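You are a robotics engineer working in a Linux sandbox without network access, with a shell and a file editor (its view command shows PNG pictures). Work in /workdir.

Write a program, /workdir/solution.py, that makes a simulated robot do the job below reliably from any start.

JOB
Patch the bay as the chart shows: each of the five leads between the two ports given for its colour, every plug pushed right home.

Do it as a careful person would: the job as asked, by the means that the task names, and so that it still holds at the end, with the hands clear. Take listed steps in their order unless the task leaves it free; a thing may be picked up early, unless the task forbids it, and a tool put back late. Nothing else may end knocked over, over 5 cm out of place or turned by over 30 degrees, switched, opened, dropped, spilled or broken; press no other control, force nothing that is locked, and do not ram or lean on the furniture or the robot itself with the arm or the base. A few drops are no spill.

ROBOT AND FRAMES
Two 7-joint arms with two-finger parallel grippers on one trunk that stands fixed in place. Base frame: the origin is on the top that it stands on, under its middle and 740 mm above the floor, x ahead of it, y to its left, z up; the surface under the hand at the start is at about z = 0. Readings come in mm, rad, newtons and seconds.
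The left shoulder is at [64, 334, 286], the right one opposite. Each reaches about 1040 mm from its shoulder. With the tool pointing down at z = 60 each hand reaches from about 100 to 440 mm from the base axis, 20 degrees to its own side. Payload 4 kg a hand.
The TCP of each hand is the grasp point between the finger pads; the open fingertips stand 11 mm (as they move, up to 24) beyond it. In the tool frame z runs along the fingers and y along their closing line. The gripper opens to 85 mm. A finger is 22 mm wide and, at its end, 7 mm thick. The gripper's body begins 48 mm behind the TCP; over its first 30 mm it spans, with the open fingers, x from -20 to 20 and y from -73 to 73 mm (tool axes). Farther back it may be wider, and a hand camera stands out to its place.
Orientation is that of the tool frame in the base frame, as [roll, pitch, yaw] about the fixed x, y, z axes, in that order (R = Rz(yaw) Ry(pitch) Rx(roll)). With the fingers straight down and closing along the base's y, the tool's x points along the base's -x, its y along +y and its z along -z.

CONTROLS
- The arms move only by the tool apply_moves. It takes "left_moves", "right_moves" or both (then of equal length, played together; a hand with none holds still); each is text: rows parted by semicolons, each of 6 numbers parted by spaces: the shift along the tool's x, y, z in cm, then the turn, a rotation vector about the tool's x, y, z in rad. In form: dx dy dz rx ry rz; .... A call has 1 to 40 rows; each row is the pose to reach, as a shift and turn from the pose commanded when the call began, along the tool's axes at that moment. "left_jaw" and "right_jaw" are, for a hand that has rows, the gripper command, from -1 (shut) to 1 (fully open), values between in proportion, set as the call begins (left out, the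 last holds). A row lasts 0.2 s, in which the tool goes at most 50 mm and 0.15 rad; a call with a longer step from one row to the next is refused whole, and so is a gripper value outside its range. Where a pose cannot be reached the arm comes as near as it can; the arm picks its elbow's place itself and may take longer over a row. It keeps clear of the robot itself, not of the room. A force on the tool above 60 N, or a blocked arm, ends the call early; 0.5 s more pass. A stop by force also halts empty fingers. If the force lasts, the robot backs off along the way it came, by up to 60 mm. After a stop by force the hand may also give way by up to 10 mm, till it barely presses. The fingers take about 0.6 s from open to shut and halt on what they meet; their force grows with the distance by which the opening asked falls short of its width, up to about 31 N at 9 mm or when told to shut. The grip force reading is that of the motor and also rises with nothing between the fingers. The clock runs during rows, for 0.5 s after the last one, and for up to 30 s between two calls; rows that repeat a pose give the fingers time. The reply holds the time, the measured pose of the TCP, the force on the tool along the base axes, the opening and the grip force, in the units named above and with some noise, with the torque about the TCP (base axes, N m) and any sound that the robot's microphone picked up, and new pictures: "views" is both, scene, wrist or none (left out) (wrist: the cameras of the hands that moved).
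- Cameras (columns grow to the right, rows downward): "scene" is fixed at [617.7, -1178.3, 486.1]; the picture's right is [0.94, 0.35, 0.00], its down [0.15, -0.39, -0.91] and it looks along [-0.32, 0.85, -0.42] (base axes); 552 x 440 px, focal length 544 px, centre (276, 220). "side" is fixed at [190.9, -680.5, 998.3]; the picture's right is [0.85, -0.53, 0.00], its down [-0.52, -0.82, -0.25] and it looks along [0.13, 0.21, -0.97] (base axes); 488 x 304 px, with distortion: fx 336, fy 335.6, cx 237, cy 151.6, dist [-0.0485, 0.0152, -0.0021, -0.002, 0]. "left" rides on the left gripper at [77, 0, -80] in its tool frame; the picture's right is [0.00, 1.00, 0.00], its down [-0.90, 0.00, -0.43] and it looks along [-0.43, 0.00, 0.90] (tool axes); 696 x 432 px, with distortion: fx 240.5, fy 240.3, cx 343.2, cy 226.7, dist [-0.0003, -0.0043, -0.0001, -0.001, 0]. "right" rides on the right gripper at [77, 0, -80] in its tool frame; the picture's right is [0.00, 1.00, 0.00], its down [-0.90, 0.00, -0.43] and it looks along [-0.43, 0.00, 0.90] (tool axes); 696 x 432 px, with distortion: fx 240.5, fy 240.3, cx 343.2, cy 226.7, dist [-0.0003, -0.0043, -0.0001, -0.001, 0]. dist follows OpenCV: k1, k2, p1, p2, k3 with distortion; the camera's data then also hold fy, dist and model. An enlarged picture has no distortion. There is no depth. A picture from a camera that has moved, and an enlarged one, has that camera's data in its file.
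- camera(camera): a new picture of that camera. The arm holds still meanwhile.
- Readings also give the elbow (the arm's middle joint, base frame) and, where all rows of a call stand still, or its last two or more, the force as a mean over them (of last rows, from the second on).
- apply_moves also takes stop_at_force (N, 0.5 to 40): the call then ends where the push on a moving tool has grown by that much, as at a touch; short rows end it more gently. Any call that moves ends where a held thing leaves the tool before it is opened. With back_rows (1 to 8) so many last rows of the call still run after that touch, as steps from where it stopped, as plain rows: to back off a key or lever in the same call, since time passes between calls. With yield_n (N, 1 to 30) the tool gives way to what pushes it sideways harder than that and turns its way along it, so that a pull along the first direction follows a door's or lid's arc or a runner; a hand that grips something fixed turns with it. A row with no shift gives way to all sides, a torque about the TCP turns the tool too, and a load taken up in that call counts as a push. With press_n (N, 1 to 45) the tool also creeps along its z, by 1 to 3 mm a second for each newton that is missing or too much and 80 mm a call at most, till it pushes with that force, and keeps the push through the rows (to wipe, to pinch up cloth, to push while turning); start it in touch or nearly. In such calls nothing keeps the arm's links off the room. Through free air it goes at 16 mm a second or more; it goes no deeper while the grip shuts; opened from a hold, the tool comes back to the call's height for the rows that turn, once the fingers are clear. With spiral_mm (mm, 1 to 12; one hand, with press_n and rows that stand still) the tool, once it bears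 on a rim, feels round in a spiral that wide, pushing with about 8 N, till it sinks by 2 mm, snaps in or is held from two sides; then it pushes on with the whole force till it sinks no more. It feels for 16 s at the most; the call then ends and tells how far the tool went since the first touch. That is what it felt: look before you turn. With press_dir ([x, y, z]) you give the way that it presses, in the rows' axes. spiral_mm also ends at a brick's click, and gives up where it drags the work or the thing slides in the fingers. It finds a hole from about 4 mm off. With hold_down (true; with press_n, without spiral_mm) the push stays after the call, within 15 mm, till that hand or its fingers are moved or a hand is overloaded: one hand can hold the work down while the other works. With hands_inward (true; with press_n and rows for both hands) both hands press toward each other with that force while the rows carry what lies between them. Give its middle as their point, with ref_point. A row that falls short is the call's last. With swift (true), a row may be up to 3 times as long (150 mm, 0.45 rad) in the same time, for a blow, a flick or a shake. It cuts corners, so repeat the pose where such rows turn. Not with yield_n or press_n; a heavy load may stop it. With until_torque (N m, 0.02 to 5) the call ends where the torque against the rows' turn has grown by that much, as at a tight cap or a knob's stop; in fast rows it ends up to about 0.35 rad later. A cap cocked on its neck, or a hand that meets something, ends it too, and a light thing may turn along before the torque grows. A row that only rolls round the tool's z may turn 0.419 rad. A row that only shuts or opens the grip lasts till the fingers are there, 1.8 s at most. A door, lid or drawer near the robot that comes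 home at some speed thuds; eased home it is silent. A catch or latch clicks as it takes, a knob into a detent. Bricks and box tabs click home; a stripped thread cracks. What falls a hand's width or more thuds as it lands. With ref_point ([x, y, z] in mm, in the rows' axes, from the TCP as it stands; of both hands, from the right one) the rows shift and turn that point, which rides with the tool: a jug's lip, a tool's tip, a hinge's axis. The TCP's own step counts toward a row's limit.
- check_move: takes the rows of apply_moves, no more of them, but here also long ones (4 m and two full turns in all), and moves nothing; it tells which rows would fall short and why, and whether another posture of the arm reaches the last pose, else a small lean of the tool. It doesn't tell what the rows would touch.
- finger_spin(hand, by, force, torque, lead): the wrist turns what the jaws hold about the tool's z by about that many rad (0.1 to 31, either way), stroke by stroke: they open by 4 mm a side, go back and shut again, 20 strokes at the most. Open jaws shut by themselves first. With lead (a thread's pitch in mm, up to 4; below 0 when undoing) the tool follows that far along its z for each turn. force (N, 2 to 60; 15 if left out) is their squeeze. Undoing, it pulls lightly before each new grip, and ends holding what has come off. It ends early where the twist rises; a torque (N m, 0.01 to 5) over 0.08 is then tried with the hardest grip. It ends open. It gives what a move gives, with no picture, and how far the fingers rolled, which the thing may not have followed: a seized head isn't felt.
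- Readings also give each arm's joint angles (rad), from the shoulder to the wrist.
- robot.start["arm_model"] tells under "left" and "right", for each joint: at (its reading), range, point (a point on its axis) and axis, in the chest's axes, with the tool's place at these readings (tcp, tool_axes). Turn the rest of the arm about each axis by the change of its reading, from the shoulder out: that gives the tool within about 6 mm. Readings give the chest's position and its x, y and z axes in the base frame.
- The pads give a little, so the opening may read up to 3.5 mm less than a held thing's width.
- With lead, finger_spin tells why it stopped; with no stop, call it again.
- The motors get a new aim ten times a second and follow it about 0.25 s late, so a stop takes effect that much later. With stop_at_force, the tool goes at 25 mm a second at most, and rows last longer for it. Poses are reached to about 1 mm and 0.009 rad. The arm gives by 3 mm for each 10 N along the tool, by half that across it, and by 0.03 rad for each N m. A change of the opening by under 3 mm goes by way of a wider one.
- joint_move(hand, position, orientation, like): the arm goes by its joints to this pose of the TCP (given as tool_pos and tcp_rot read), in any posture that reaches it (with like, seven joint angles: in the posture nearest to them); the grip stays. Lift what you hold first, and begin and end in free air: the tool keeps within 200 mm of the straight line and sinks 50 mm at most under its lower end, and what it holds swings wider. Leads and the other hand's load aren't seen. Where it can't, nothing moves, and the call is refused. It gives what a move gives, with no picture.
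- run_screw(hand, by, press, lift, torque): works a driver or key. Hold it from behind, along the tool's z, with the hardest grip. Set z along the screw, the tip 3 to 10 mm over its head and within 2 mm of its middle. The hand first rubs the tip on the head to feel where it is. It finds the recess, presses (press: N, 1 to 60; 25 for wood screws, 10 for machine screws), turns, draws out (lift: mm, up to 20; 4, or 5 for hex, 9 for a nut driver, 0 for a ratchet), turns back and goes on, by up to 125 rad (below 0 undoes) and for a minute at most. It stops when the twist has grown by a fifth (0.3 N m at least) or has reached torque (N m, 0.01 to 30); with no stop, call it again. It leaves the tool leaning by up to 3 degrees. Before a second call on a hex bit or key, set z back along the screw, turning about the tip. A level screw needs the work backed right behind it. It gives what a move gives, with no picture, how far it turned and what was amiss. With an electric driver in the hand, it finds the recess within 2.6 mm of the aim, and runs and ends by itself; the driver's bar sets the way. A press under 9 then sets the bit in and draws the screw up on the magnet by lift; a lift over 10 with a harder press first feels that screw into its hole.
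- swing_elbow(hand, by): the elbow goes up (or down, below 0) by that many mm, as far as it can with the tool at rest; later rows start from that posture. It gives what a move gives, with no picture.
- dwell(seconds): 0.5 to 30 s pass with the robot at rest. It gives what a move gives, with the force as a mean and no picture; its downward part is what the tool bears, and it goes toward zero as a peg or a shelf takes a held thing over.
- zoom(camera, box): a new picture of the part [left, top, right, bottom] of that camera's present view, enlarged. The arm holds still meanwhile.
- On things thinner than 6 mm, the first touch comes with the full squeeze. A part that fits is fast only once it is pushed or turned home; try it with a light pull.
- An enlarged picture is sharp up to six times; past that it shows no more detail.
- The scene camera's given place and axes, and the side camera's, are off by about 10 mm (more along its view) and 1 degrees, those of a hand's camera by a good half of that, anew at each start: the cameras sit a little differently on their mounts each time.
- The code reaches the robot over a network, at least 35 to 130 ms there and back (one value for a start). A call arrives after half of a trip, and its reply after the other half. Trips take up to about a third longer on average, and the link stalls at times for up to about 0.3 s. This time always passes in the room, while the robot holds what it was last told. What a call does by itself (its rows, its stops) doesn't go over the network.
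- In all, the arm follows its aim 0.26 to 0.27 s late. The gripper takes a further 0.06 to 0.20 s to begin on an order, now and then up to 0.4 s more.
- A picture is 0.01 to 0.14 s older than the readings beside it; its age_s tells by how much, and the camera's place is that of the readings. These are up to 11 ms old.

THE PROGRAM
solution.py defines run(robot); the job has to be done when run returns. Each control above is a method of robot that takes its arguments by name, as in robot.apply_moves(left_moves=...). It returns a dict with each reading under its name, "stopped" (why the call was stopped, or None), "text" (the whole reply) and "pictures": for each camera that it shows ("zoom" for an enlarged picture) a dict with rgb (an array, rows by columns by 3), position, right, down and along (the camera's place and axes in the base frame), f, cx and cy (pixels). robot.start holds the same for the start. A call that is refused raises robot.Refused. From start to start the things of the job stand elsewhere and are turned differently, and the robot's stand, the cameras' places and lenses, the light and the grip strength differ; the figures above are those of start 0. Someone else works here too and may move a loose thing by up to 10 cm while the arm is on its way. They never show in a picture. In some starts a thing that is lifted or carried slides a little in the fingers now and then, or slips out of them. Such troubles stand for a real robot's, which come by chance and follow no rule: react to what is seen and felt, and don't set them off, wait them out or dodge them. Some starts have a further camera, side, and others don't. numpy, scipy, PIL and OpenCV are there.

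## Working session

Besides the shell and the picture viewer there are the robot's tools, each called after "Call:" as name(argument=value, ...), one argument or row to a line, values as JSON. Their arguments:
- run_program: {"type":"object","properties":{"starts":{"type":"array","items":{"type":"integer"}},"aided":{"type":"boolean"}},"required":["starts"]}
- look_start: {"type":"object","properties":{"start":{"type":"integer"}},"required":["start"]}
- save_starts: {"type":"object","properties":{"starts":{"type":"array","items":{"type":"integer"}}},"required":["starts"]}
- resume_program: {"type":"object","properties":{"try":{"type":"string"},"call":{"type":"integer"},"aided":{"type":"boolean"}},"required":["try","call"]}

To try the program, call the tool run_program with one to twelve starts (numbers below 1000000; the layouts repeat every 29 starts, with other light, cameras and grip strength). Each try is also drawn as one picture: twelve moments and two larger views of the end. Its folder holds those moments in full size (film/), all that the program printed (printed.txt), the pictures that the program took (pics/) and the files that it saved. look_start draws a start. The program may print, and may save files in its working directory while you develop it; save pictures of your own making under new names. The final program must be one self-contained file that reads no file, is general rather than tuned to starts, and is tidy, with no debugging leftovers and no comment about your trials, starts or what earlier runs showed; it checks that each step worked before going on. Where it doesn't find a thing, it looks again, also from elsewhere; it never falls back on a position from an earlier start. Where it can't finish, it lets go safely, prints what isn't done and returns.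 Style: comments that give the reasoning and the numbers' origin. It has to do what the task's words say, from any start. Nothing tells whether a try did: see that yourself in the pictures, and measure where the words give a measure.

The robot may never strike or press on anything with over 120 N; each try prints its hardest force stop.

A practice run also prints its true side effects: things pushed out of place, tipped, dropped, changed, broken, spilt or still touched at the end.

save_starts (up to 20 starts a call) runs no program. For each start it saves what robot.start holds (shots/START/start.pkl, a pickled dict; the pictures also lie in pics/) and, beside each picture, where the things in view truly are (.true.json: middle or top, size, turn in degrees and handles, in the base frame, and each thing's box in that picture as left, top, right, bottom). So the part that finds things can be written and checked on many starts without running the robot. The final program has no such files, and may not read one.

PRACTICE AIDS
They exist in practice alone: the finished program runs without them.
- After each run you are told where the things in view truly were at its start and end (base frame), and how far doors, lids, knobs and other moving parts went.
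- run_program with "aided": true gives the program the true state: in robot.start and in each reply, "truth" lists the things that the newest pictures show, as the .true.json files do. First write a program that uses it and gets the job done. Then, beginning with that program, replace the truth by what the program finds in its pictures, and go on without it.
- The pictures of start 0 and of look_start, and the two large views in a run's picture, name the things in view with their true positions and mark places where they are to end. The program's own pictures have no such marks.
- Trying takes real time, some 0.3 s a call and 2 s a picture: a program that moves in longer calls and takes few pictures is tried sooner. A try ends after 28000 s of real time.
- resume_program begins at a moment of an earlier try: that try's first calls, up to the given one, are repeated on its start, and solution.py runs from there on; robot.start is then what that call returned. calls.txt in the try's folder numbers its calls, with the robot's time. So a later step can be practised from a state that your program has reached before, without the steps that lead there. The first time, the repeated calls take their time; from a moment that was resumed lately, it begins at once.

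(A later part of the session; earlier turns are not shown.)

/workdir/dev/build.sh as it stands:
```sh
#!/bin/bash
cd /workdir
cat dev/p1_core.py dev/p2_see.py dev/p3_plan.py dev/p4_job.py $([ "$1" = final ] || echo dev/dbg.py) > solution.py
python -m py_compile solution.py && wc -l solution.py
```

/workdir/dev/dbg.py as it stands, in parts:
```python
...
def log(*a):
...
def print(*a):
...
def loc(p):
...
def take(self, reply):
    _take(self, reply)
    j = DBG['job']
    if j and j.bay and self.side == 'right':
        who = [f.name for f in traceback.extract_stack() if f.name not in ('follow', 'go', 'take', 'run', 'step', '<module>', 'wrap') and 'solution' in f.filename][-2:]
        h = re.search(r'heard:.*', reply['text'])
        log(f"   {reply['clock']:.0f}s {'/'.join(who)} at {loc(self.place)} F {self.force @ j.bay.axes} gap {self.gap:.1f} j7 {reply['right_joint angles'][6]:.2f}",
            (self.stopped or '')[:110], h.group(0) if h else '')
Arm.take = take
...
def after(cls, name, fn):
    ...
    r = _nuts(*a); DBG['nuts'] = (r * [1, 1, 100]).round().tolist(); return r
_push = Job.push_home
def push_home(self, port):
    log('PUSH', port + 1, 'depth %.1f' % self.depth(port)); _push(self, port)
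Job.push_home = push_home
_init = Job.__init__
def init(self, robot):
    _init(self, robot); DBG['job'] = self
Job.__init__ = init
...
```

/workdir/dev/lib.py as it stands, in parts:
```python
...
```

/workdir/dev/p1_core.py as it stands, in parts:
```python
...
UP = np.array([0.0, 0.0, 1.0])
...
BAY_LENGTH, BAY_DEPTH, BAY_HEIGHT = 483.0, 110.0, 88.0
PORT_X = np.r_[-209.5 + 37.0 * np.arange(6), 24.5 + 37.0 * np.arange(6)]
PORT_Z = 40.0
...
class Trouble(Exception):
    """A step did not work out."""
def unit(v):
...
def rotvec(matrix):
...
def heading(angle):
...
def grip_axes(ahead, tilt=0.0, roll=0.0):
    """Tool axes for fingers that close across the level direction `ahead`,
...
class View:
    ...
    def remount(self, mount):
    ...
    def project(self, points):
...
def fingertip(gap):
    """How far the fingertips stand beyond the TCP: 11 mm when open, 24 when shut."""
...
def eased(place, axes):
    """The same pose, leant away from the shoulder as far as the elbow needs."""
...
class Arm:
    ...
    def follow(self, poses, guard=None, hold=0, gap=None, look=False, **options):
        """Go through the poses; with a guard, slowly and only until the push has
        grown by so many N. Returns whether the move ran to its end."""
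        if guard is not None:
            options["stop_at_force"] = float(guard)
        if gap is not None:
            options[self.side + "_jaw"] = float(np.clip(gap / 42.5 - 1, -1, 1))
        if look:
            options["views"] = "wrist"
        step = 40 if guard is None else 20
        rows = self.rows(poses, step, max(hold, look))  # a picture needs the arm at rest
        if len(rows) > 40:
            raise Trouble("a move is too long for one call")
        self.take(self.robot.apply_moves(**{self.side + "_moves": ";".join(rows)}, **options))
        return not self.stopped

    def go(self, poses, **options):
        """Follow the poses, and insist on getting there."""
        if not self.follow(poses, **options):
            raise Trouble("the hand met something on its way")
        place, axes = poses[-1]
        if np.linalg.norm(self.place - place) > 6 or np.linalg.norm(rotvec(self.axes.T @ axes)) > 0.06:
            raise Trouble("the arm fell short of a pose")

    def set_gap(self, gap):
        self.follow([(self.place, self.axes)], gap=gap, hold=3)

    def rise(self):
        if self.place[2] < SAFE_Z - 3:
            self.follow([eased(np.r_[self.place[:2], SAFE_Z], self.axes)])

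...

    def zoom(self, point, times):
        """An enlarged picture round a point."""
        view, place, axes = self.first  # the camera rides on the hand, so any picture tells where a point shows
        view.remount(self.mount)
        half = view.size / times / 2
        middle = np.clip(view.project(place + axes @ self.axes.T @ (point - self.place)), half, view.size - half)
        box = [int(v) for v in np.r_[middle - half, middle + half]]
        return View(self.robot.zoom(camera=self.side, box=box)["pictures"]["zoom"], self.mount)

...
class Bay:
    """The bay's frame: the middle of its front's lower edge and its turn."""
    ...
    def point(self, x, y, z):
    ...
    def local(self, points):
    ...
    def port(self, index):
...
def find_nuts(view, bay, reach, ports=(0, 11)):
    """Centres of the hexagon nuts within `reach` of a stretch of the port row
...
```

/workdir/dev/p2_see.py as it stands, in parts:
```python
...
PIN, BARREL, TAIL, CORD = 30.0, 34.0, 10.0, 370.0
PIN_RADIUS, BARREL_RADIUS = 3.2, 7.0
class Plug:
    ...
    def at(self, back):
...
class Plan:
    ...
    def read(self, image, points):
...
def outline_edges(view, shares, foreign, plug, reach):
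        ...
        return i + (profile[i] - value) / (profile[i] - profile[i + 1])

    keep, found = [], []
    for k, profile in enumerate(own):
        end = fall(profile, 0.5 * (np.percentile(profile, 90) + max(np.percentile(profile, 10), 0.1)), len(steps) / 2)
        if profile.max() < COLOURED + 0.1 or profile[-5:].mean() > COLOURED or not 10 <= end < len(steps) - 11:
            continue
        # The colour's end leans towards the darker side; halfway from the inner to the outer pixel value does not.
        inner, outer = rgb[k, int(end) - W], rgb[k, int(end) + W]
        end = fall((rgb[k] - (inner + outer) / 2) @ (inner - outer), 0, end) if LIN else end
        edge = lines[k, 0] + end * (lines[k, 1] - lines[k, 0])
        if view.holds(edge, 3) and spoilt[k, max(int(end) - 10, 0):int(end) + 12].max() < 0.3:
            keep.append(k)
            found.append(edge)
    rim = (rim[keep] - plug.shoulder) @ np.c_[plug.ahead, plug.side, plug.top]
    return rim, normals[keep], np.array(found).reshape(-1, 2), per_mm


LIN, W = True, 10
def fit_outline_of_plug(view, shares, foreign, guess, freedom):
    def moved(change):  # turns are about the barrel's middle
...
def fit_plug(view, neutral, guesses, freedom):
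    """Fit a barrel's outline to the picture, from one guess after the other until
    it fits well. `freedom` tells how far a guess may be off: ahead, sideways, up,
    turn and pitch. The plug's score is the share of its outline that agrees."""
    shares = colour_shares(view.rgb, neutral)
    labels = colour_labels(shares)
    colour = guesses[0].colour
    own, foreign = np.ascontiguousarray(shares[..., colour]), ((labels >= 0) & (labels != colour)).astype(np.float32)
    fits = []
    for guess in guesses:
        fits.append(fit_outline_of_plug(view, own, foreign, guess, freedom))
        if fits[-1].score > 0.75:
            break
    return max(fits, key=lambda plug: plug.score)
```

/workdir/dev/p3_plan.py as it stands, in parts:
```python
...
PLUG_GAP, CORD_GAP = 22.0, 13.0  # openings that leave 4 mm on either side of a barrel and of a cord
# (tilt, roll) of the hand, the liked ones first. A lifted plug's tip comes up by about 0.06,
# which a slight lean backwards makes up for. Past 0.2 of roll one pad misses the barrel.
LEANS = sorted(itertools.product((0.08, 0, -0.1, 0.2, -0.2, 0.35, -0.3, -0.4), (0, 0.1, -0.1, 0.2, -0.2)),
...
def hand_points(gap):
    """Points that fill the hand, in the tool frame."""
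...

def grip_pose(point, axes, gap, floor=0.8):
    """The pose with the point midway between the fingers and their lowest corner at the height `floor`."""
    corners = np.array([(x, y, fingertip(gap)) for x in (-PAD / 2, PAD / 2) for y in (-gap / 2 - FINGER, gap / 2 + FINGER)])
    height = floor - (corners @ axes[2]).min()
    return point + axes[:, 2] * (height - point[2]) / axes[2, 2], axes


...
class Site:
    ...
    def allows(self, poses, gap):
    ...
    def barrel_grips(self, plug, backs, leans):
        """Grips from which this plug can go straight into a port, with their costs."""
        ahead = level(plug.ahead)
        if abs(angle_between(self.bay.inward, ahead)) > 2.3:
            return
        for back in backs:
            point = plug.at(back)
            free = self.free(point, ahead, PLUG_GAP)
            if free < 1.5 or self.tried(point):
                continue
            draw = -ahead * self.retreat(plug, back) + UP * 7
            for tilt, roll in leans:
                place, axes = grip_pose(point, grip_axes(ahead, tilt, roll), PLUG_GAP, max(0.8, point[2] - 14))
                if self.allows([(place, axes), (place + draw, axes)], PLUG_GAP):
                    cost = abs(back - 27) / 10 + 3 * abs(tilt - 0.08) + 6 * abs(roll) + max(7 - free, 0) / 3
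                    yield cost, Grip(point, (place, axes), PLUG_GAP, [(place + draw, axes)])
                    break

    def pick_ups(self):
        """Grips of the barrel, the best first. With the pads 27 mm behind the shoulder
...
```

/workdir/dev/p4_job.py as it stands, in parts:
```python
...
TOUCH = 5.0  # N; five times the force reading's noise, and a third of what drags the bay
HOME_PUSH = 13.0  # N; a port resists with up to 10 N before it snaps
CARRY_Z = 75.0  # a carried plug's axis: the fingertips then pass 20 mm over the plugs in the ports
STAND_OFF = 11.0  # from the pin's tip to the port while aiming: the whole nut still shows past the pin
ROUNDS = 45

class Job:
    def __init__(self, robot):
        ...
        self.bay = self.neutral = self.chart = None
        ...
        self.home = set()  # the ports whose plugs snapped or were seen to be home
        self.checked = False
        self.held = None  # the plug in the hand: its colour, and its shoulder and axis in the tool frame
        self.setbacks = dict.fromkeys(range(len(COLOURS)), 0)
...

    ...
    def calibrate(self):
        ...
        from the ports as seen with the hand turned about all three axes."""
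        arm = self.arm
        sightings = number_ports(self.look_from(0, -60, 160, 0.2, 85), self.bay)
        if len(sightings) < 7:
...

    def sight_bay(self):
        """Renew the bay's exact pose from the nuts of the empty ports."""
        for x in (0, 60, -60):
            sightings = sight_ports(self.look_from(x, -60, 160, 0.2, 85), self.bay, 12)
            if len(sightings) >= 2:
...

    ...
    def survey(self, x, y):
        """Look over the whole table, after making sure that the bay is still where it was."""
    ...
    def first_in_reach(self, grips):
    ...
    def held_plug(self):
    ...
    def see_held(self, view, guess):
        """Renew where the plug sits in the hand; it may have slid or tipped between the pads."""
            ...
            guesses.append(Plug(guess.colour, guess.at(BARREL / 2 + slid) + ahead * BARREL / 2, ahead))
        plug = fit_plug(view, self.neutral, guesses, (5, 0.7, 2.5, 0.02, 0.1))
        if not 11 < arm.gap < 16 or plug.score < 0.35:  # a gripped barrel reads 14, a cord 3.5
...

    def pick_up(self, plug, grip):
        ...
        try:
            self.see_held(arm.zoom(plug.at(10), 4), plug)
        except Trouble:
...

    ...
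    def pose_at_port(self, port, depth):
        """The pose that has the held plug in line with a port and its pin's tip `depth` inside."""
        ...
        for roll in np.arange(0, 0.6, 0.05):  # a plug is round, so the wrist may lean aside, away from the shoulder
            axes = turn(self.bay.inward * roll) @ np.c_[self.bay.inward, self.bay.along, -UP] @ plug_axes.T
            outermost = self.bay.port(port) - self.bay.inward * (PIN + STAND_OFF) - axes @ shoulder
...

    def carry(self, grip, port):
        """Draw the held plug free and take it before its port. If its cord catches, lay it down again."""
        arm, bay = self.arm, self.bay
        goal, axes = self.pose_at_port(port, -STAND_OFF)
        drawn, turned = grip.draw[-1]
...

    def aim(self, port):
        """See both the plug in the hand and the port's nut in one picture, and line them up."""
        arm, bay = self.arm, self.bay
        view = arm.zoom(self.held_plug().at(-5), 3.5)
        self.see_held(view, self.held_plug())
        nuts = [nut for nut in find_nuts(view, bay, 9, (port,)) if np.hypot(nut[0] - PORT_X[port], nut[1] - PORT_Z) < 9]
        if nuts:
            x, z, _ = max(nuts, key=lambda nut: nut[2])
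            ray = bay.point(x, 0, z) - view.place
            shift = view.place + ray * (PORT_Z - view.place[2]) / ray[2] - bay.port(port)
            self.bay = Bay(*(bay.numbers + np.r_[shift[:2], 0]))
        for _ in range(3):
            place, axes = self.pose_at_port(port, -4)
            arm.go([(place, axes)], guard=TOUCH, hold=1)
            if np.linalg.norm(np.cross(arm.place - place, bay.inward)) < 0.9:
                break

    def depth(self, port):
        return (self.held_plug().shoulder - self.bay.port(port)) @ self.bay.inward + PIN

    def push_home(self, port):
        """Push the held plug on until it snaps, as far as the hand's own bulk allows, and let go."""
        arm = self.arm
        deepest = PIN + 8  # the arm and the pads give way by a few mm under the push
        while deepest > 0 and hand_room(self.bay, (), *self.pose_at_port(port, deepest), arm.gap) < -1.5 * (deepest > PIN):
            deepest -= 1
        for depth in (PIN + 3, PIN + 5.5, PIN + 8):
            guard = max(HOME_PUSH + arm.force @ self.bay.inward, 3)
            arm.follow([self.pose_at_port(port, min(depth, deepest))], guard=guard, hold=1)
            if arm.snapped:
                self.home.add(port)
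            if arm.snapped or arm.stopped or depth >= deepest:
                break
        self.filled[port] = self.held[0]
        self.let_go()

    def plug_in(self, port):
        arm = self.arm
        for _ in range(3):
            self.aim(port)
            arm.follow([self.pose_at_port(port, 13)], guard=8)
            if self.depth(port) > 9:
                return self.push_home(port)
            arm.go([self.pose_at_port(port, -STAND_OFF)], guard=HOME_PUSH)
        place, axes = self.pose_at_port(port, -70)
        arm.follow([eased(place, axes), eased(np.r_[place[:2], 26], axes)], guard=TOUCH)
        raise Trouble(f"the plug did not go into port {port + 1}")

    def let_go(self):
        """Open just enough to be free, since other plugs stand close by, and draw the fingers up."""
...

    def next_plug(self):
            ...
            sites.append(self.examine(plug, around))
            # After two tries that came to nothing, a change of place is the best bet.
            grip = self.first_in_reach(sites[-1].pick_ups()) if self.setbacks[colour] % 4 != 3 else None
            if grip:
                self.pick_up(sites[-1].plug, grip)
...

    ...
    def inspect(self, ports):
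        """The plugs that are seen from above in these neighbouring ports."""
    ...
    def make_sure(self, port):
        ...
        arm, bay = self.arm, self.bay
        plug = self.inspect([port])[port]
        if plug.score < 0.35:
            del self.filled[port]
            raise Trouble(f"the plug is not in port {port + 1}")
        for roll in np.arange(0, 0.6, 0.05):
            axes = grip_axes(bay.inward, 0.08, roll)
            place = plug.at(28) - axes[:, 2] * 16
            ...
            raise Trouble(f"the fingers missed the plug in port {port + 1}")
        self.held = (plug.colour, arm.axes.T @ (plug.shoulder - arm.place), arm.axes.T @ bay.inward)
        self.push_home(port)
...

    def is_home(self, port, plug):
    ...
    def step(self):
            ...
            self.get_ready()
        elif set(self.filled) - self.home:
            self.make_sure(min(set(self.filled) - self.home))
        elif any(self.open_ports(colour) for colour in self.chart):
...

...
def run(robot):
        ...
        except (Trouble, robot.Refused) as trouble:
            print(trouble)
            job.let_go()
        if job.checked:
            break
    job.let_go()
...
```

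```bash
cd /workdir; n=$(grep -n 'fell short' runs/007_start29/log.txt | head -1 | cut -d: -f1); sed -n "$((n-12)),$((n+1))p" runs/007_start29/log.txt | cut -c1-220; echo; n=$(grep -n 'fell short' runs/007_start29/log.txt | sed -n 2p | cut -d: -f1); sed -n "$((n-6)),$((n+1))p" runs/007_start29/log.txt | cut -c1-220; echo ======; grep -nE '^(>>|EXAMINE|GRIP|MAP.*look)' runs/007_start43/log.txt | grep -v chart | cut -c1-190 | sed 's/array//g'
```

```text
INSPECT 3 green [-135.3   -4.6   40.2] hd 0 pitch -0.00 sc 0.96 dx 0.2
   641s make_sure/hover at [-133.2  -38.7  128. ] F [ 0.1 -0.6  0.6] gap 22.3 j7 -2.05  
   643s make_sure at [-137.1  -37.5   72.2] F [-0.6 -0.8 -0.7] gap 22.3 j7 -1.98  
   645s make_sure at [-134.9  -34.4   56.2] F [-0.7  0.4 -0.3] gap 22.3 j7 -1.94  
   646s make_sure/set_gap at [-134.8  -34.3   56.3] F [0.7 0.4 0.1] gap 14.4 j7 -1.94  
PUSH 3 depth 25.4
   647s push_home/push_home at [-135.4  -29.5   56.4] F [ 1.1 -8.4  1.6] gap 14.4 j7 -1.97  heard: snap
   650s let_go/set_gap at [-135.5  -29.6   56.4] F [-0.1  0.8  1. ] gap 22.2 j7 -1.97  
   651s push_home/let_go at [-132.7  -26.9   79. ] F [-0.4  0.3 -0.5] gap 22.2 j7 -2.00  
   652s let_go/rise at [-132.7  -27.7  127.1] F [ 0.2 -0.4 -0.4] gap 22.2 j7 -2.09  
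   653s look_from/hover at [ -4.  -59.8 161.5] F [ 1.   0.7 -0.1] gap 85.1 j7 -1.60  
   655s look_down_on/hover at [-150.2   -0.8  120.2] F [-0.6  0.2 -0.6] gap 85.1 j7 -2.52  
>> the arm fell short of a pose
   657s let_go at [-150.1    5.5  142.4] F [-0.3  0.1  1.1] gap 85.1 j7 -2.53  

   660s look_down_on/hover at [-152.2    0.3  125.1] F [-0.8 -0.5  0.4] gap 85.1 j7 -2.53  
INSPECT 1 red [-209.4    0.2   40.2] hd 1 pitch 0.00 sc 0.96 dx 0.1
INSPECT 2 yellow [-172.5   -0.8   40.2] hd 0 pitch 0.00 sc 0.96 dx -0.0
INSPECT 3 green [-135.6   -0.5   40.2] hd 0 pitch 0.00 sc 0.95 dx -0.1
INSPECT 4 blue [-98.5   0.3  40.2] hd -0 pitch 0.00 sc 0.96 dx -0.0
   663s look_down_on/hover at [ 24.6  -4.1 123.4] F [-0.7  0.4  0.5] gap 85.1 j7 -2.20  
>> the arm fell short of a pose
   664s look_from/hover at [ -1.9 -59.2 162.2] F [ 0.3 -0.4  0.2] gap 85.1 j7 -1.62  
======
19:MAP 2 look 
20:EXAMINE blue [  55.3 -115.     7.8] hd 8 pitch -0.00 sc 0.92 path 220
21:GRIP [  58.9 -141.8    7.8] hd 8 tilt 0.08 roll 0.00 gap 22.0 draw [([  59.9, -149.1,   32.2])]
45:>> the plug did not go into port 4
53:MAP 8 look 
54:EXAMINE purple [  13.2 -101.4    7.8] hd 12 pitch -0.00 sc 0.92 path 220
55:GRIP [  18.7 -127.8    7.8] hd 12 tilt 0.08 roll 0.00 gap 22.0 draw [([  20.2, -135. ,   32.2])]
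73:>> purple plug put into port 11
78:MAP 12 look 
79:EXAMINE purple [-54.4 -86.9   7.9] hd 49 pitch -0.00 sc 0.89 path 220
80:GRIP [ -34.  -104.7    8. ] hd 49 tilt 0.08 roll -0.00 gap 22.0 draw [([ -28.5, -109.5,   32.2])]
107:>> purple plug put into port 6
123:MAP 18 look 
124:EXAMINE blue [135.7 -38.1   7.6] hd -15 pitch -0.02 sc 0.93 path 220
125:GRIP none
127:MAP 19 look 
128:EXAMINE blue [-111.5 -133.     7.7] hd 57 pitch -0.01 sc 0.88 path 220
129:GRIP none
130:GRIP [ 117.7 -103.7    7.6] hd -14 tilt 0.08 roll -0.00 gap 13.0 draw [([ 107.4, -143.9,   32.5]), ([ 107.4, -143.9,   32.5]), ([ 107.4, -143.9,   26.5])]
131:>> towing a blue plug into the open
144:MAP 21 look 
145:EXAMINE blue [-111.  -132.8    7.4] hd 56 pitch -0.04 sc 0.91 path 220
147:MAP 22 look 
148:EXAMINE blue [125.7 -75.4   7.9] hd -15 pitch -0.00 sc 0.91 path 220
149:GRIP [ -31.4 -193.     7.4] hd 45 tilt 0.08 roll 0.00 gap 13.0 draw [([  42.9, -267.8,   32.5]), ([  42.9, -267.8,   32.5]), ([  42.9, -267.8,   26.5])]
150:>> towing a blue plug into the open
163:MAP 24 look 
164:EXAMINE red [ -28.8 -130.4    8. ] hd 9 pitch 0.00 sc 0.91 path 220
165:GRIP [ -24.8 -157.1    7.9] hd 9 tilt 0.08 roll -0.00 gap 22.0 draw [([ -23.7, -164.4,   32.2])]
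182:>> red plug put into port 8
199:MAP 28 look 
200:EXAMINE red [-158.3 -114.1    8. ] hd 58 pitch -0.00 sc 0.93 path 220
201:GRIP [-135.3 -128.2    8. ] hd 58 tilt 0.08 roll -0.00 gap 22.0 draw [([-129. , -132.1,   32.2])]
227:>> the plug did not go into port 1
235:MAP 34 look 
236:EXAMINE red [-234.7 -100.7    8. ] hd 61 pitch -0.00 sc 0.92 path 220
237:GRIP [-211.1 -113.9    8. ] hd 60 tilt 0.08 roll 0.20 gap 22.0 draw [([-202.4, -114.1,   35.3])]
261:>> the plug did not go into port 1
269:MAP 40 look 
270:EXAMINE red [-237.9  -96.     8. ] hd 54 pitch -0.00 sc 0.91 path 220
271:GRIP [-221.7 -107.7    8. ] hd 53 tilt 0.08 roll 0.20 gap 22.0 draw [([-198.5, -119.3,   35.3]), ([-197.9,  -96.7,   35.3]), ([-197.9,  -96.7,   29.3])]
272:>> towing a red plug into the open
285:MAP 42 look 
286:EXAMINE red [-228.2  -94.9    7.9] hd 91 pitch -0.00 sc 0.92 path 220
287:GRIP [-201.2  -94.5    7.9] hd 91 tilt 0.20 roll -0.00 gap 22.0 draw [([-191.5,  -94.3,   33.1])]
313:>> the plug did not go into port 1
321:MAP 48 look 
322:EXAMINE blue [ -55.1 -135.2    7.6] hd 39 pitch -0.03 sc 0.96 path 220
323:GRIP [ -38.  -156.1    8.4] hd 39 tilt 0.08 roll -0.00 gap 22.0 draw [([ -33.3, -161.8,   32.2])]
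348:>> the plug did not go into port 4
356:MAP 54 look 
357:EXAMINE yellow [149.4 -58.6   7.1] hd 2 pitch -0.02 sc 0.88 path 220
358:GRIP none
359:GRIP [ 151.9 -150.6    7.1] hd 1 tilt 0.08 roll 0.00 gap 13.0 draw [([ 152.8, -256. ,   32.5]), ([ 152.8, -256. ,   32.5]), ([ 152.8, -256. ,   26.5])]
360:>> towing a yellow plug into the open
373:MAP 56 look 
374:EXAMINE yellow [ 146.8 -156.8    7.4] hd 3 pitch -0.02 sc 0.93 path 220
375:GRIP [ 148.2 -183.7    8. ] hd 3 tilt 0.08 roll 0.00 gap 22.0 draw [([ 148.5, -191.1,   32.2])]
404:>> yellow plug put into port 2
434:MAP 62 look 
435:EXAMINE yellow [ 130.2 -181.8    8. ] hd -80 pitch 0.00 sc 0.89 path 220
436:GRIP [ 121.4 -183.4    8. ] hd -80 tilt 0.08 roll -0.00 gap 22.0 draw [([ 114.1, -184.7,   32.2])]
454:>> yellow plug put into port 7
471:MAP 66 look 
472:EXAMINE green [-278.8   20.5    7.6] hd -14 pitch -0.02 sc 0.95 path 220
473:GRIP [-286.    -8.6    8.2] hd -14 tilt 0.08 roll 0.00 gap 22.0 draw [([-287.8,  -15.7,   32.2])]
498:>> the plug did not go into port 10
506:MAP 72 look 
507:EXAMINE green [-187.8 -120.6    7.8] hd 76 pitch -0.00 sc 0.79 path 220
508:GRIP none
510:MAP 73 look 
511:EXAMINE green [154.2 -94.4   7.9] hd -43 pitch 0.00 sc 0.72 path 220
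512:GRIP none
513:GRIP none
514:GRIP [  31.4 -225.9    7.9] hd 137 tilt 0.08 roll 0.00 gap 13.0 draw [([ -72. , -335.4,   32.5]), ([ -72. , -335.4,   32.5]), ([ -72. , -335.4,   26.5])]
515:>> towing a green plug into the open
530:MAP 75 look 
531:EXAMINE green [  55.2 -195.8    7.7] hd -42 pitch -0.02 sc 0.93 path 220
533:MAP 76 look 
534:EXAMINE green [-141.4 -161.9    7.9] hd 23 pitch -0.01 sc 0.92 path 220
535:GRIP [ -11.8 -280.1    7.7] hd -29 tilt 0.08 roll -0.00 gap 13.0 draw [([ -62.3, -372.7,   32.5]), ([ -62.3, -372.7,   32.5]), ([ -62.3, -372.7,   26.5])]
536:>> towing a green plug into the open
549:MAP 78 look 
550:EXAMINE green [  20.8 -279.3    8. ] hd -39 pitch 0.00 sc 0.92 path 220
551:GRIP none
553:MAP 79 look 
554:EXAMINE green [-129.1 -179.3    7.6] hd 8 pitch -0.04 sc 0.93 path 220
555:GRIP [-127.9 -188.2    8. ] hd 8 tilt -0.10 roll 0.10 gap 22.0 draw [([-125.5, -192. ,   34. ])]
573:>> green plug put into port 3
603:MAP 83 look 
604:EXAMINE green [  34.8 -282.6    7.9] hd -98 pitch 0.00 sc 0.92 path 220
605:GRIP [   8.  -279.1    7.8] hd -98 tilt 0.08 roll -0.00 gap 22.0 draw [([   0.7, -278.1,   32.2])]
629:>> the plug did not go into port 10
637:MAP 89 look 
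638:EXAMINE green [120.3 -82.7   7.8] hd -46 pitch -0.01 sc 0.93 path 220
639:GRIP [ 100.7 -101.3    8.2] hd -46 tilt 0.08 roll -0.00 gap 22.0 draw [([  95.4, -106.4,   32.2])]
656:>> green plug put into port 10
699:MAP 93 look 
700:EXAMINE red [-188.2  -84.8    8. ] hd 46 pitch -0.00 sc 0.92 path 220
701:GRIP none
702:GRIP [ -38.6 -196.5    8. ] hd 52 tilt 0.08 roll -0.00 gap 13.0 draw [([ -18.7, -212.3,   32.5]), ([ -18.7, -212.3,   32.5]), ([ -18.7, -212.3,   26.5])]
703:>> towing a red plug into the open
716:MAP 95 look 
717:EXAMINE red [-170.   -89.3    7. ] hd 36 pitch 0.00 sc 0.22 path 220
718:GRIP none
719:GRIP [ -30.9 -199.5    7. ] hd 56 tilt 0.08 roll 0.00 gap 13.0 draw [([  96. , -285.8,   32.5]), ([  96. , -285.8,   32.5]), ([  96. , -285.8,   26.5])]
720:>> towing a red plug into the open
734:MAP 97 look 
735:EXAMINE red [ -67.9 -139.8    7.9] hd 29 pitch 0.00 sc 0.92 path 220
736:GRIP [ -30.9 -196.4    7.9] hd 51 tilt 0.08 roll -0.00 gap 13.0 draw [([  38.5, -252.7,   32.5]), ([  38.5, -252.7,   32.5]), ([  38.5, -252.7,   26.5])]
737:>> towing a red plug into the open
750:MAP 99 look 
751:EXAMINE red [ -17.6 -238.2    8. ] hd 88 pitch 0.00 sc 0.92 path 220
752:GRIP [   9.4 -239.2    7.9] hd 88 tilt 0.08 roll -0.00 gap 22.0 draw [([  16.7, -239.4,   32.2])]
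774:>> red plug put into port 1
804:MAP 104 look 
805:EXAMINE blue [-195.  -133.2    7.9] hd 24 pitch 0.00 sc 0.91 path 220
806:GRIP [-183.9 -157.8    7.9] hd 24 tilt -0.00 roll 0.20 gap 22.0 draw [([-177.8, -161.7,   34.5])]
828:>> blue plug put into port 4
845:MAP 109 look 
846:EXAMINE blue [  81.3 -288.     7.8] hd -109 pitch -0.00 sc 0.92 path 220
847:GRIP [  55.7 -279.3    7.9] hd -108 tilt -0.10 roll 0.10 gap 22.0 draw [([  51.3, -279.8,   34. ])]
864:>> blue plug put into port 9
891:>> done: all ten plugs are home
```

```bash
cd /workdir; python - <<'E'
import re
def sub(path, old, new, n=1):
    s=open(path).read(); assert s.count(old)>=1, (path, old); open(path,'w').write(s.replace(old,new) if n==0 else s.replace(old,new,n))
P1,P2,P3,P4=('dev/%s.py'%n for n in ('p1_core','p2_see','p3_plan','p4_job'))
sub(P2,"rgb[k, int(end) - W], rgb[k, int(end) + W]","rgb[k, int(end) - 10], rgb[k, int(end) + 10]")
sub(P2,"(inner - outer), 0, end) if LIN else end","(inner - outer), 0, end)")
sub(P2,"LIN, W = True, 10\n","")
sub(P2,"""    fits = []
    for guess in guesses:
        fits.append(fit_outline_of_plug(view, own, foreign, guess, freedom))
        if fits[-1].score > 0.75:
            break
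    return max(fits, key=lambda plug: plug.score)""","""    best = None
    for guess in guesses:
        plug = fit_outline_of_plug(view, own, foreign, guess, freedom)
        if best is None or plug.score > best.score + 0.08:  # the likelier guesses come first
            best = plug
        if best.score > 0.72:
            break
    return best""")
sub(P1,"""        if guard is not None:
            options["stop_at_force"] = float(guard)
""","""        rows = self.rows(poses, 40 if guard is None else 20, max(hold, look))  # a picture needs the arm at rest
        if len(rows) > 40:  # too many for one call
            half = poses[:len(poses) // 2] or [eased((self.place + poses[0][0]) / 2, self.axes)]
            return self.follow(half, guard, gap=gap) and self.follow(poses[len(poses) // 2:], guard, hold, look=look)
        if guard is not None:
            options["stop_at_force"] = float(guard)
""")
sub(P1,"""        step = 40 if guard is None else 20
        rows = self.rows(poses, step, max(hold, look))  # a picture needs the arm at rest
        if len(rows) > 40:
            raise Trouble("a move is too long for one call")
""","")
sub(P1,"""        if not self.follow(poses, **options):
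            raise Trouble("the hand met something on its way")
        place, axes = poses[-1]
        if np.linalg.norm(self.place - place) > 6 or np.linalg.norm(rotvec(self.axes.T @ axes)) > 0.06:
            raise Trouble("the arm fell short of a pose")
""","""        place, axes = poses[-1]
        for way in (poses, poses[-1:]):  # a fast move may end some mm off
            if not self.follow(way, **options):
                raise Trouble("the hand met something on its way")
            if np.linalg.norm(self.place - place) < 6 and np.linalg.norm(rotvec(self.axes.T @ axes)) < 0.06:
                return
        raise Trouble("the arm fell short of a pose")
""")
sub(P1,"""    def rise(self):""","""    def press(self, way, force):
        \"\"\"Push along a direction until the held thing goes no further, feeling round for a hole if it meets a rim.\"\"\"
        self.follow([(self.place, self.axes)], hold=2, press_n=force, spiral_mm=4, press_dir=(self.axes.T @ way).tolist())

    def rise(self):""")
sub(P1,"""    def zoom(self, point, times):
        \"\"\"An enlarged picture round a point.\"\"\"
        view, place, axes = self.first  # the camera rides on the hand, so any picture tells where a point shows
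        view.remount(self.mount)
        half = view.size / times / 2
        middle = np.clip(view.project(place + axes @ self.axes.T @ (point - self.place)), half, view.size - half)
""","""    def zoom(self, points, times):
        \"\"\"A picture round some points, enlarged so many times or as far as they all show.\"\"\"
        view, place, axes = self.first  # the camera rides on the hand, so any picture tells where a point shows
        view.remount(self.mount)
        pixels = view.project(place + (np.atleast_2d(points) - self.place) @ self.axes @ axes.T)
        half = view.size / 2 * np.clip((np.ptp(pixels, axis=0) / view.size).max(), 1 / times, 1)
        middle = np.clip((pixels.min(0) + pixels.max(0)) / 2, half, view.size - half)
""")
sub(P3,"""# (tilt, roll) of the hand, the liked ones first. A lifted plug's tip comes up by about 0.06,
# which a slight lean backwards makes up for. Past 0.2 of roll one pad misses the barrel.""",
"""# (tilt, roll) of the hand, the liked ones first. A slight lean backwards keeps the knuckles off
# the bay and lets the camera see past the pin. Past 0.2 of roll one pad misses the barrel.""")
sub(P3,"""def grip_pose(""","""def axes_of_plug(ahead):
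    \"\"\"The axes of a plug between the pads, in the tool frame: ahead, to the right and down.\"\"\"
    side = unit(np.cross([0, 0, 1.0], ahead))
    return np.c_[ahead, side, np.cross(ahead, side)]


def deepest(shoulder, ahead):
    \"\"\"How far the pin of a plug, given in the tool frame, can go in before the hand meets the bay's front.\"\"\"
    forward, _, down = ((hand_points(2 * int(BARREL_RADIUS)) - shoulder) @ axes_of_plug(ahead)).T
    return PIN - forward[PORT_Z - down < BAY_HEIGHT + 3].max()


def grip_pose(""")
E
python - <<'E'
exec(open('/workdir/dev/lib.py').read())
a=heading(0)
for tilt in (0.35,0.2,0.08,0,-0.1,-0.2,-0.3,-0.4):
    row=[]
    for back in (33,30,27,24,21,18,15,12,9):
        p,ax=grip_pose(np.array([-back,0,7.]),grip_axes(a,tilt),22); row.append(deepest(ax.T@(np.array([0,0,7.])-p),ax.T@a))
    print(tilt,np.round(row))
E
```

```text
0.35 [52. 49. 46. 43. 40. 37. 34. 31. 28.]
0.2 [50. 47. 44. 41. 38. 35. 32. 29. 26.]
0.08 [46. 43. 40. 37. 34. 31. 28. 25. 22.]
0 [44. 40. 38. 34. 32. 28. 26. 22. 20.]
-0.1 [38. 35. 32. 29. 26. 23. 20. 17. 14.]
-0.2 [33. 30. 27. 24. 21. 18. 15. 12.  9.]
-0.3 [28. 25. 22. 19. 16. 13. 10.  7.  4.]
-0.4 [21. 18. 15. 12.  9.  6.  3. -0. -3.]
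```

```bash
cd /workdir; cat > dev/ed.py <<'E'
P1,P2,P3,P4,DB=('/workdir/dev/%s.py'%n for n in ('p1_core','p2_see','p3_plan','p4_job','dbg'))
def sub(path, old, new):
    s=open(path).read(); assert s.count(old)==1, (path, s.count(old), old); open(path,'w').write(s.replace(old,new))
def between(path, a, b, new):
    s=open(path).read(); i=s.index(a); j=s.index(b,i); open(path,'w').write(s[:i]+new+s[j:])
E
python - <<'E'
exec(open('/workdir/dev/ed.py').read())
sub(P3,"""                if self.allows([(place, axes), (place + draw, axes)], PLUG_GAP):
""","""                # A port holds a plug that is half in, so that it can be gripped afresh for the rest of the way.
                if (deepest(axes.T @ (plug.shoulder - place), axes.T @ ahead) >= PIN / 2
                        and self.allows([(place, axes), (place + draw, axes)], PLUG_GAP)):
""")
sub(P4,"""HOME_PUSH = 13.0  # N; a port resists with up to 10 N before it snaps
""","""# N; a port resists with 3 N at first and with 8 to 12 N over the last 10 mm. The bay slides from 15 to 20 N.
START_PUSH, HOME_PUSHES = 7.0, (14.0, 17.0)
""")
sub(P4,"ROUNDS = 45","ROUNDS = 80  # ten plugs take about 15 steps; the rest is for setbacks")
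sub(P4,"""            # After two tries that came to nothing, a change of place is the best bet.
            grip = self.first_in_reach(sites[-1].pick_ups()) if self.setbacks[colour] % 4 != 3 else None
""","""            grip = self.first_in_reach(sites[-1].pick_ups())
""")
sub(P4,"(5, 0.7, 2.5, 0.02, 0.1))","(3, 0.7, 2.5, 0.02, 0.06))")
sub(P4,"self.see_held(arm.zoom(plug.at(10), 4), plug)","self.see_held(arm.zoom(plug.at(np.array([-PIN, BARREL + TAIL])), 4), plug)")
sub(P4,"""        side = unit(np.cross([0, 0, 1.0], ahead))
        plug_axes = np.c_[ahead, side, np.cross(ahead, side)]  # in the tool frame; the third one points down
""","")
sub(P4,"@ plug_axes.T","@ axes_of_plug(ahead).T")
between(P4,"    def aim(self, port):","    def let_go(self):",'''    def aim(self, port):
        """See both the plug in the hand and the port's nut in one picture, and line them up."""
        arm, bay = self.arm, self.bay
        view = arm.zoom([self.held_plug().at(BARREL + TAIL + 5), bay.port(port) + UP * 22], 3.5)
        self.see_held(view, self.held_plug())
        nuts = [nut for nut in find_nuts(view, bay, 9, (port,)) if np.hypot(nut[0] - PORT_X[port], nut[1] - PORT_Z) < 9]
        if nuts:
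            x, z, _ = max(nuts, key=lambda nut: nut[2])
            ray = bay.point(x, 0, z) - view.place
            shift = view.place + ray * (PORT_Z - view.place[2]) / ray[2] - bay.port(port)
            self.bay = Bay(*(bay.numbers + np.r_[shift[:2], 0]))
            self.bay_in_doubt |= np.linalg.norm(shift) > 2.5  # one nut does not tell how it has turned
        for _ in range(3):
            place, axes = self.pose_at_port(port, -3)
            if not arm.follow([(place, axes)], guard=TOUCH, hold=1) or np.linalg.norm(np.cross(arm.place - place, bay.inward)) < 1.2:
                break

    def depth(self, port):
        return (self.held_plug().shoulder - self.bay.port(port)) @ self.bay.inward + PIN

    def push(self, port):
        """Push the held plug in until it snaps; only part of the way if the hand
        would meet the bay first. Returns whether the port holds it."""
        arm = self.arm
        for force in HOME_PUSHES if deepest(*self.held[1:]) > PIN + 1.5 else (START_PUSH,):
            arm.press(self.bay.inward, force)
            if arm.snapped:
                self.home.add(port)
            elif self.depth(port) < 10:
                return False
            if arm.snapped or self.depth(port) > PIN + 5:
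                break
        self.bay_in_doubt |= force > HOME_PUSHES[0] or self.depth(port) > PIN + 3
        return True

    def plug_in(self, port):
        for _ in range(3):
            self.aim(port)
            if self.push(port):
                self.filled[port] = self.held[0]
                return self.let_go()
            self.arm.go([self.pose_at_port(port, -STAND_OFF)], guard=HOME_PUSHES[0])
        self.bay_in_doubt = True
        raise Trouble(f"the plug did not go into port {port + 1}")

    def put_down(self):
        """Lay a plug that is still in the hand on the table, clear of the bay, and let go."""
        arm = self.arm
        if self.held and arm.gap > 1.5 and arm.place[2] > PORT_Z:
            out = arm.place - self.bay.inward * max(self.bay.local(arm.place)[1] + 125, 0)
            arm.follow([eased(out, arm.axes), eased(np.r_[out[:2], fingertip(arm.gap) + 4], arm.axes)], guard=TOUCH)
        self.let_go()

''')
sub(P4,"""        self.checked = False
""","""        self.bay_in_doubt = self.checked = False
""")
sub(P4,"""        for x in (0, 60, -60):
            sightings""","""        self.bay_in_doubt = False
        for x in (0, 60, -60):
            sightings""")
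sub(P4,"""        self.push_home(port)
        if port not in self.home and self.is_home(port, self.inspect([port])[port]):
            self.home.add(port)
""","""        self.push(port)
        self.let_go()
        if port not in self.home:
            self.sight_bay()
            if self.is_home(port, self.inspect([port])[port]):
                self.home.add(port)
""")
sub(P4,"""        plug = self.inspect([port])[port]
        if plug.score < 0.35:
            del""","""        plug = self.inspect([port])[port]
        if plug.score < 0.35:
            self.survey(-40, -30)  # it may be the bay that is not in its place
            plug = self.inspect([port])[port]
        if plug.score < 0.35:
            del""")
sub(P4,"""        arm, bay = self.arm, self.bay
        plug = self.inspect([port])[port]""","""        arm = self.arm
        plug = self.inspect([port])[port]""")
sub(P4,"grip_axes(bay.inward, 0.08, roll)","grip_axes(self.bay.inward, 0.08, roll)")
sub(P4,"arm.axes.T @ bay.inward)","arm.axes.T @ self.bay.inward)")
sub(P4,"""        elif set(self.filled) - self.home:
""","""        elif self.bay_in_doubt:
            self.sight_bay()
        elif set(self.filled) - self.home:
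""")
sub(P4,"""            print(trouble)
            job.let_go()""","""            print(trouble)
            job.put_down()""")
sub(P4,"""            break
    job.let_go()
""","""            break
    job.put_down()
""")
between(DB,"_push = Job.push_home","_init = ",'''_push = Job.push
def push(self, port):
    log('PUSH', port + 1, 'depth %.1f' % self.depth(port), 'room %.0f' % deepest(*self.held[1:])); r = _push(self, port)
    log('PUSHED', port + 1, r, 'tip', loc(self.held_plug().at(-30)) - [PORT_X[port], 0, PORT_Z], 'HOME' if port in self.home else 'nosnap'); return r
Job.push = push
after(Job, 'sight_bay', lambda s, r: log('SIGHT', s.bay.numbers * [1, 1, 57.3]))
''')
sub(DB,"(self.stopped or '')[:110]","re.sub(r'stopped in |\\(right hand\\)|; the commanded pose.*|the force on the tool changed by as much as was ', '', self.stopped or '')[:130]")
E
dev/build.sh
```

```text
1439 solution.py
```

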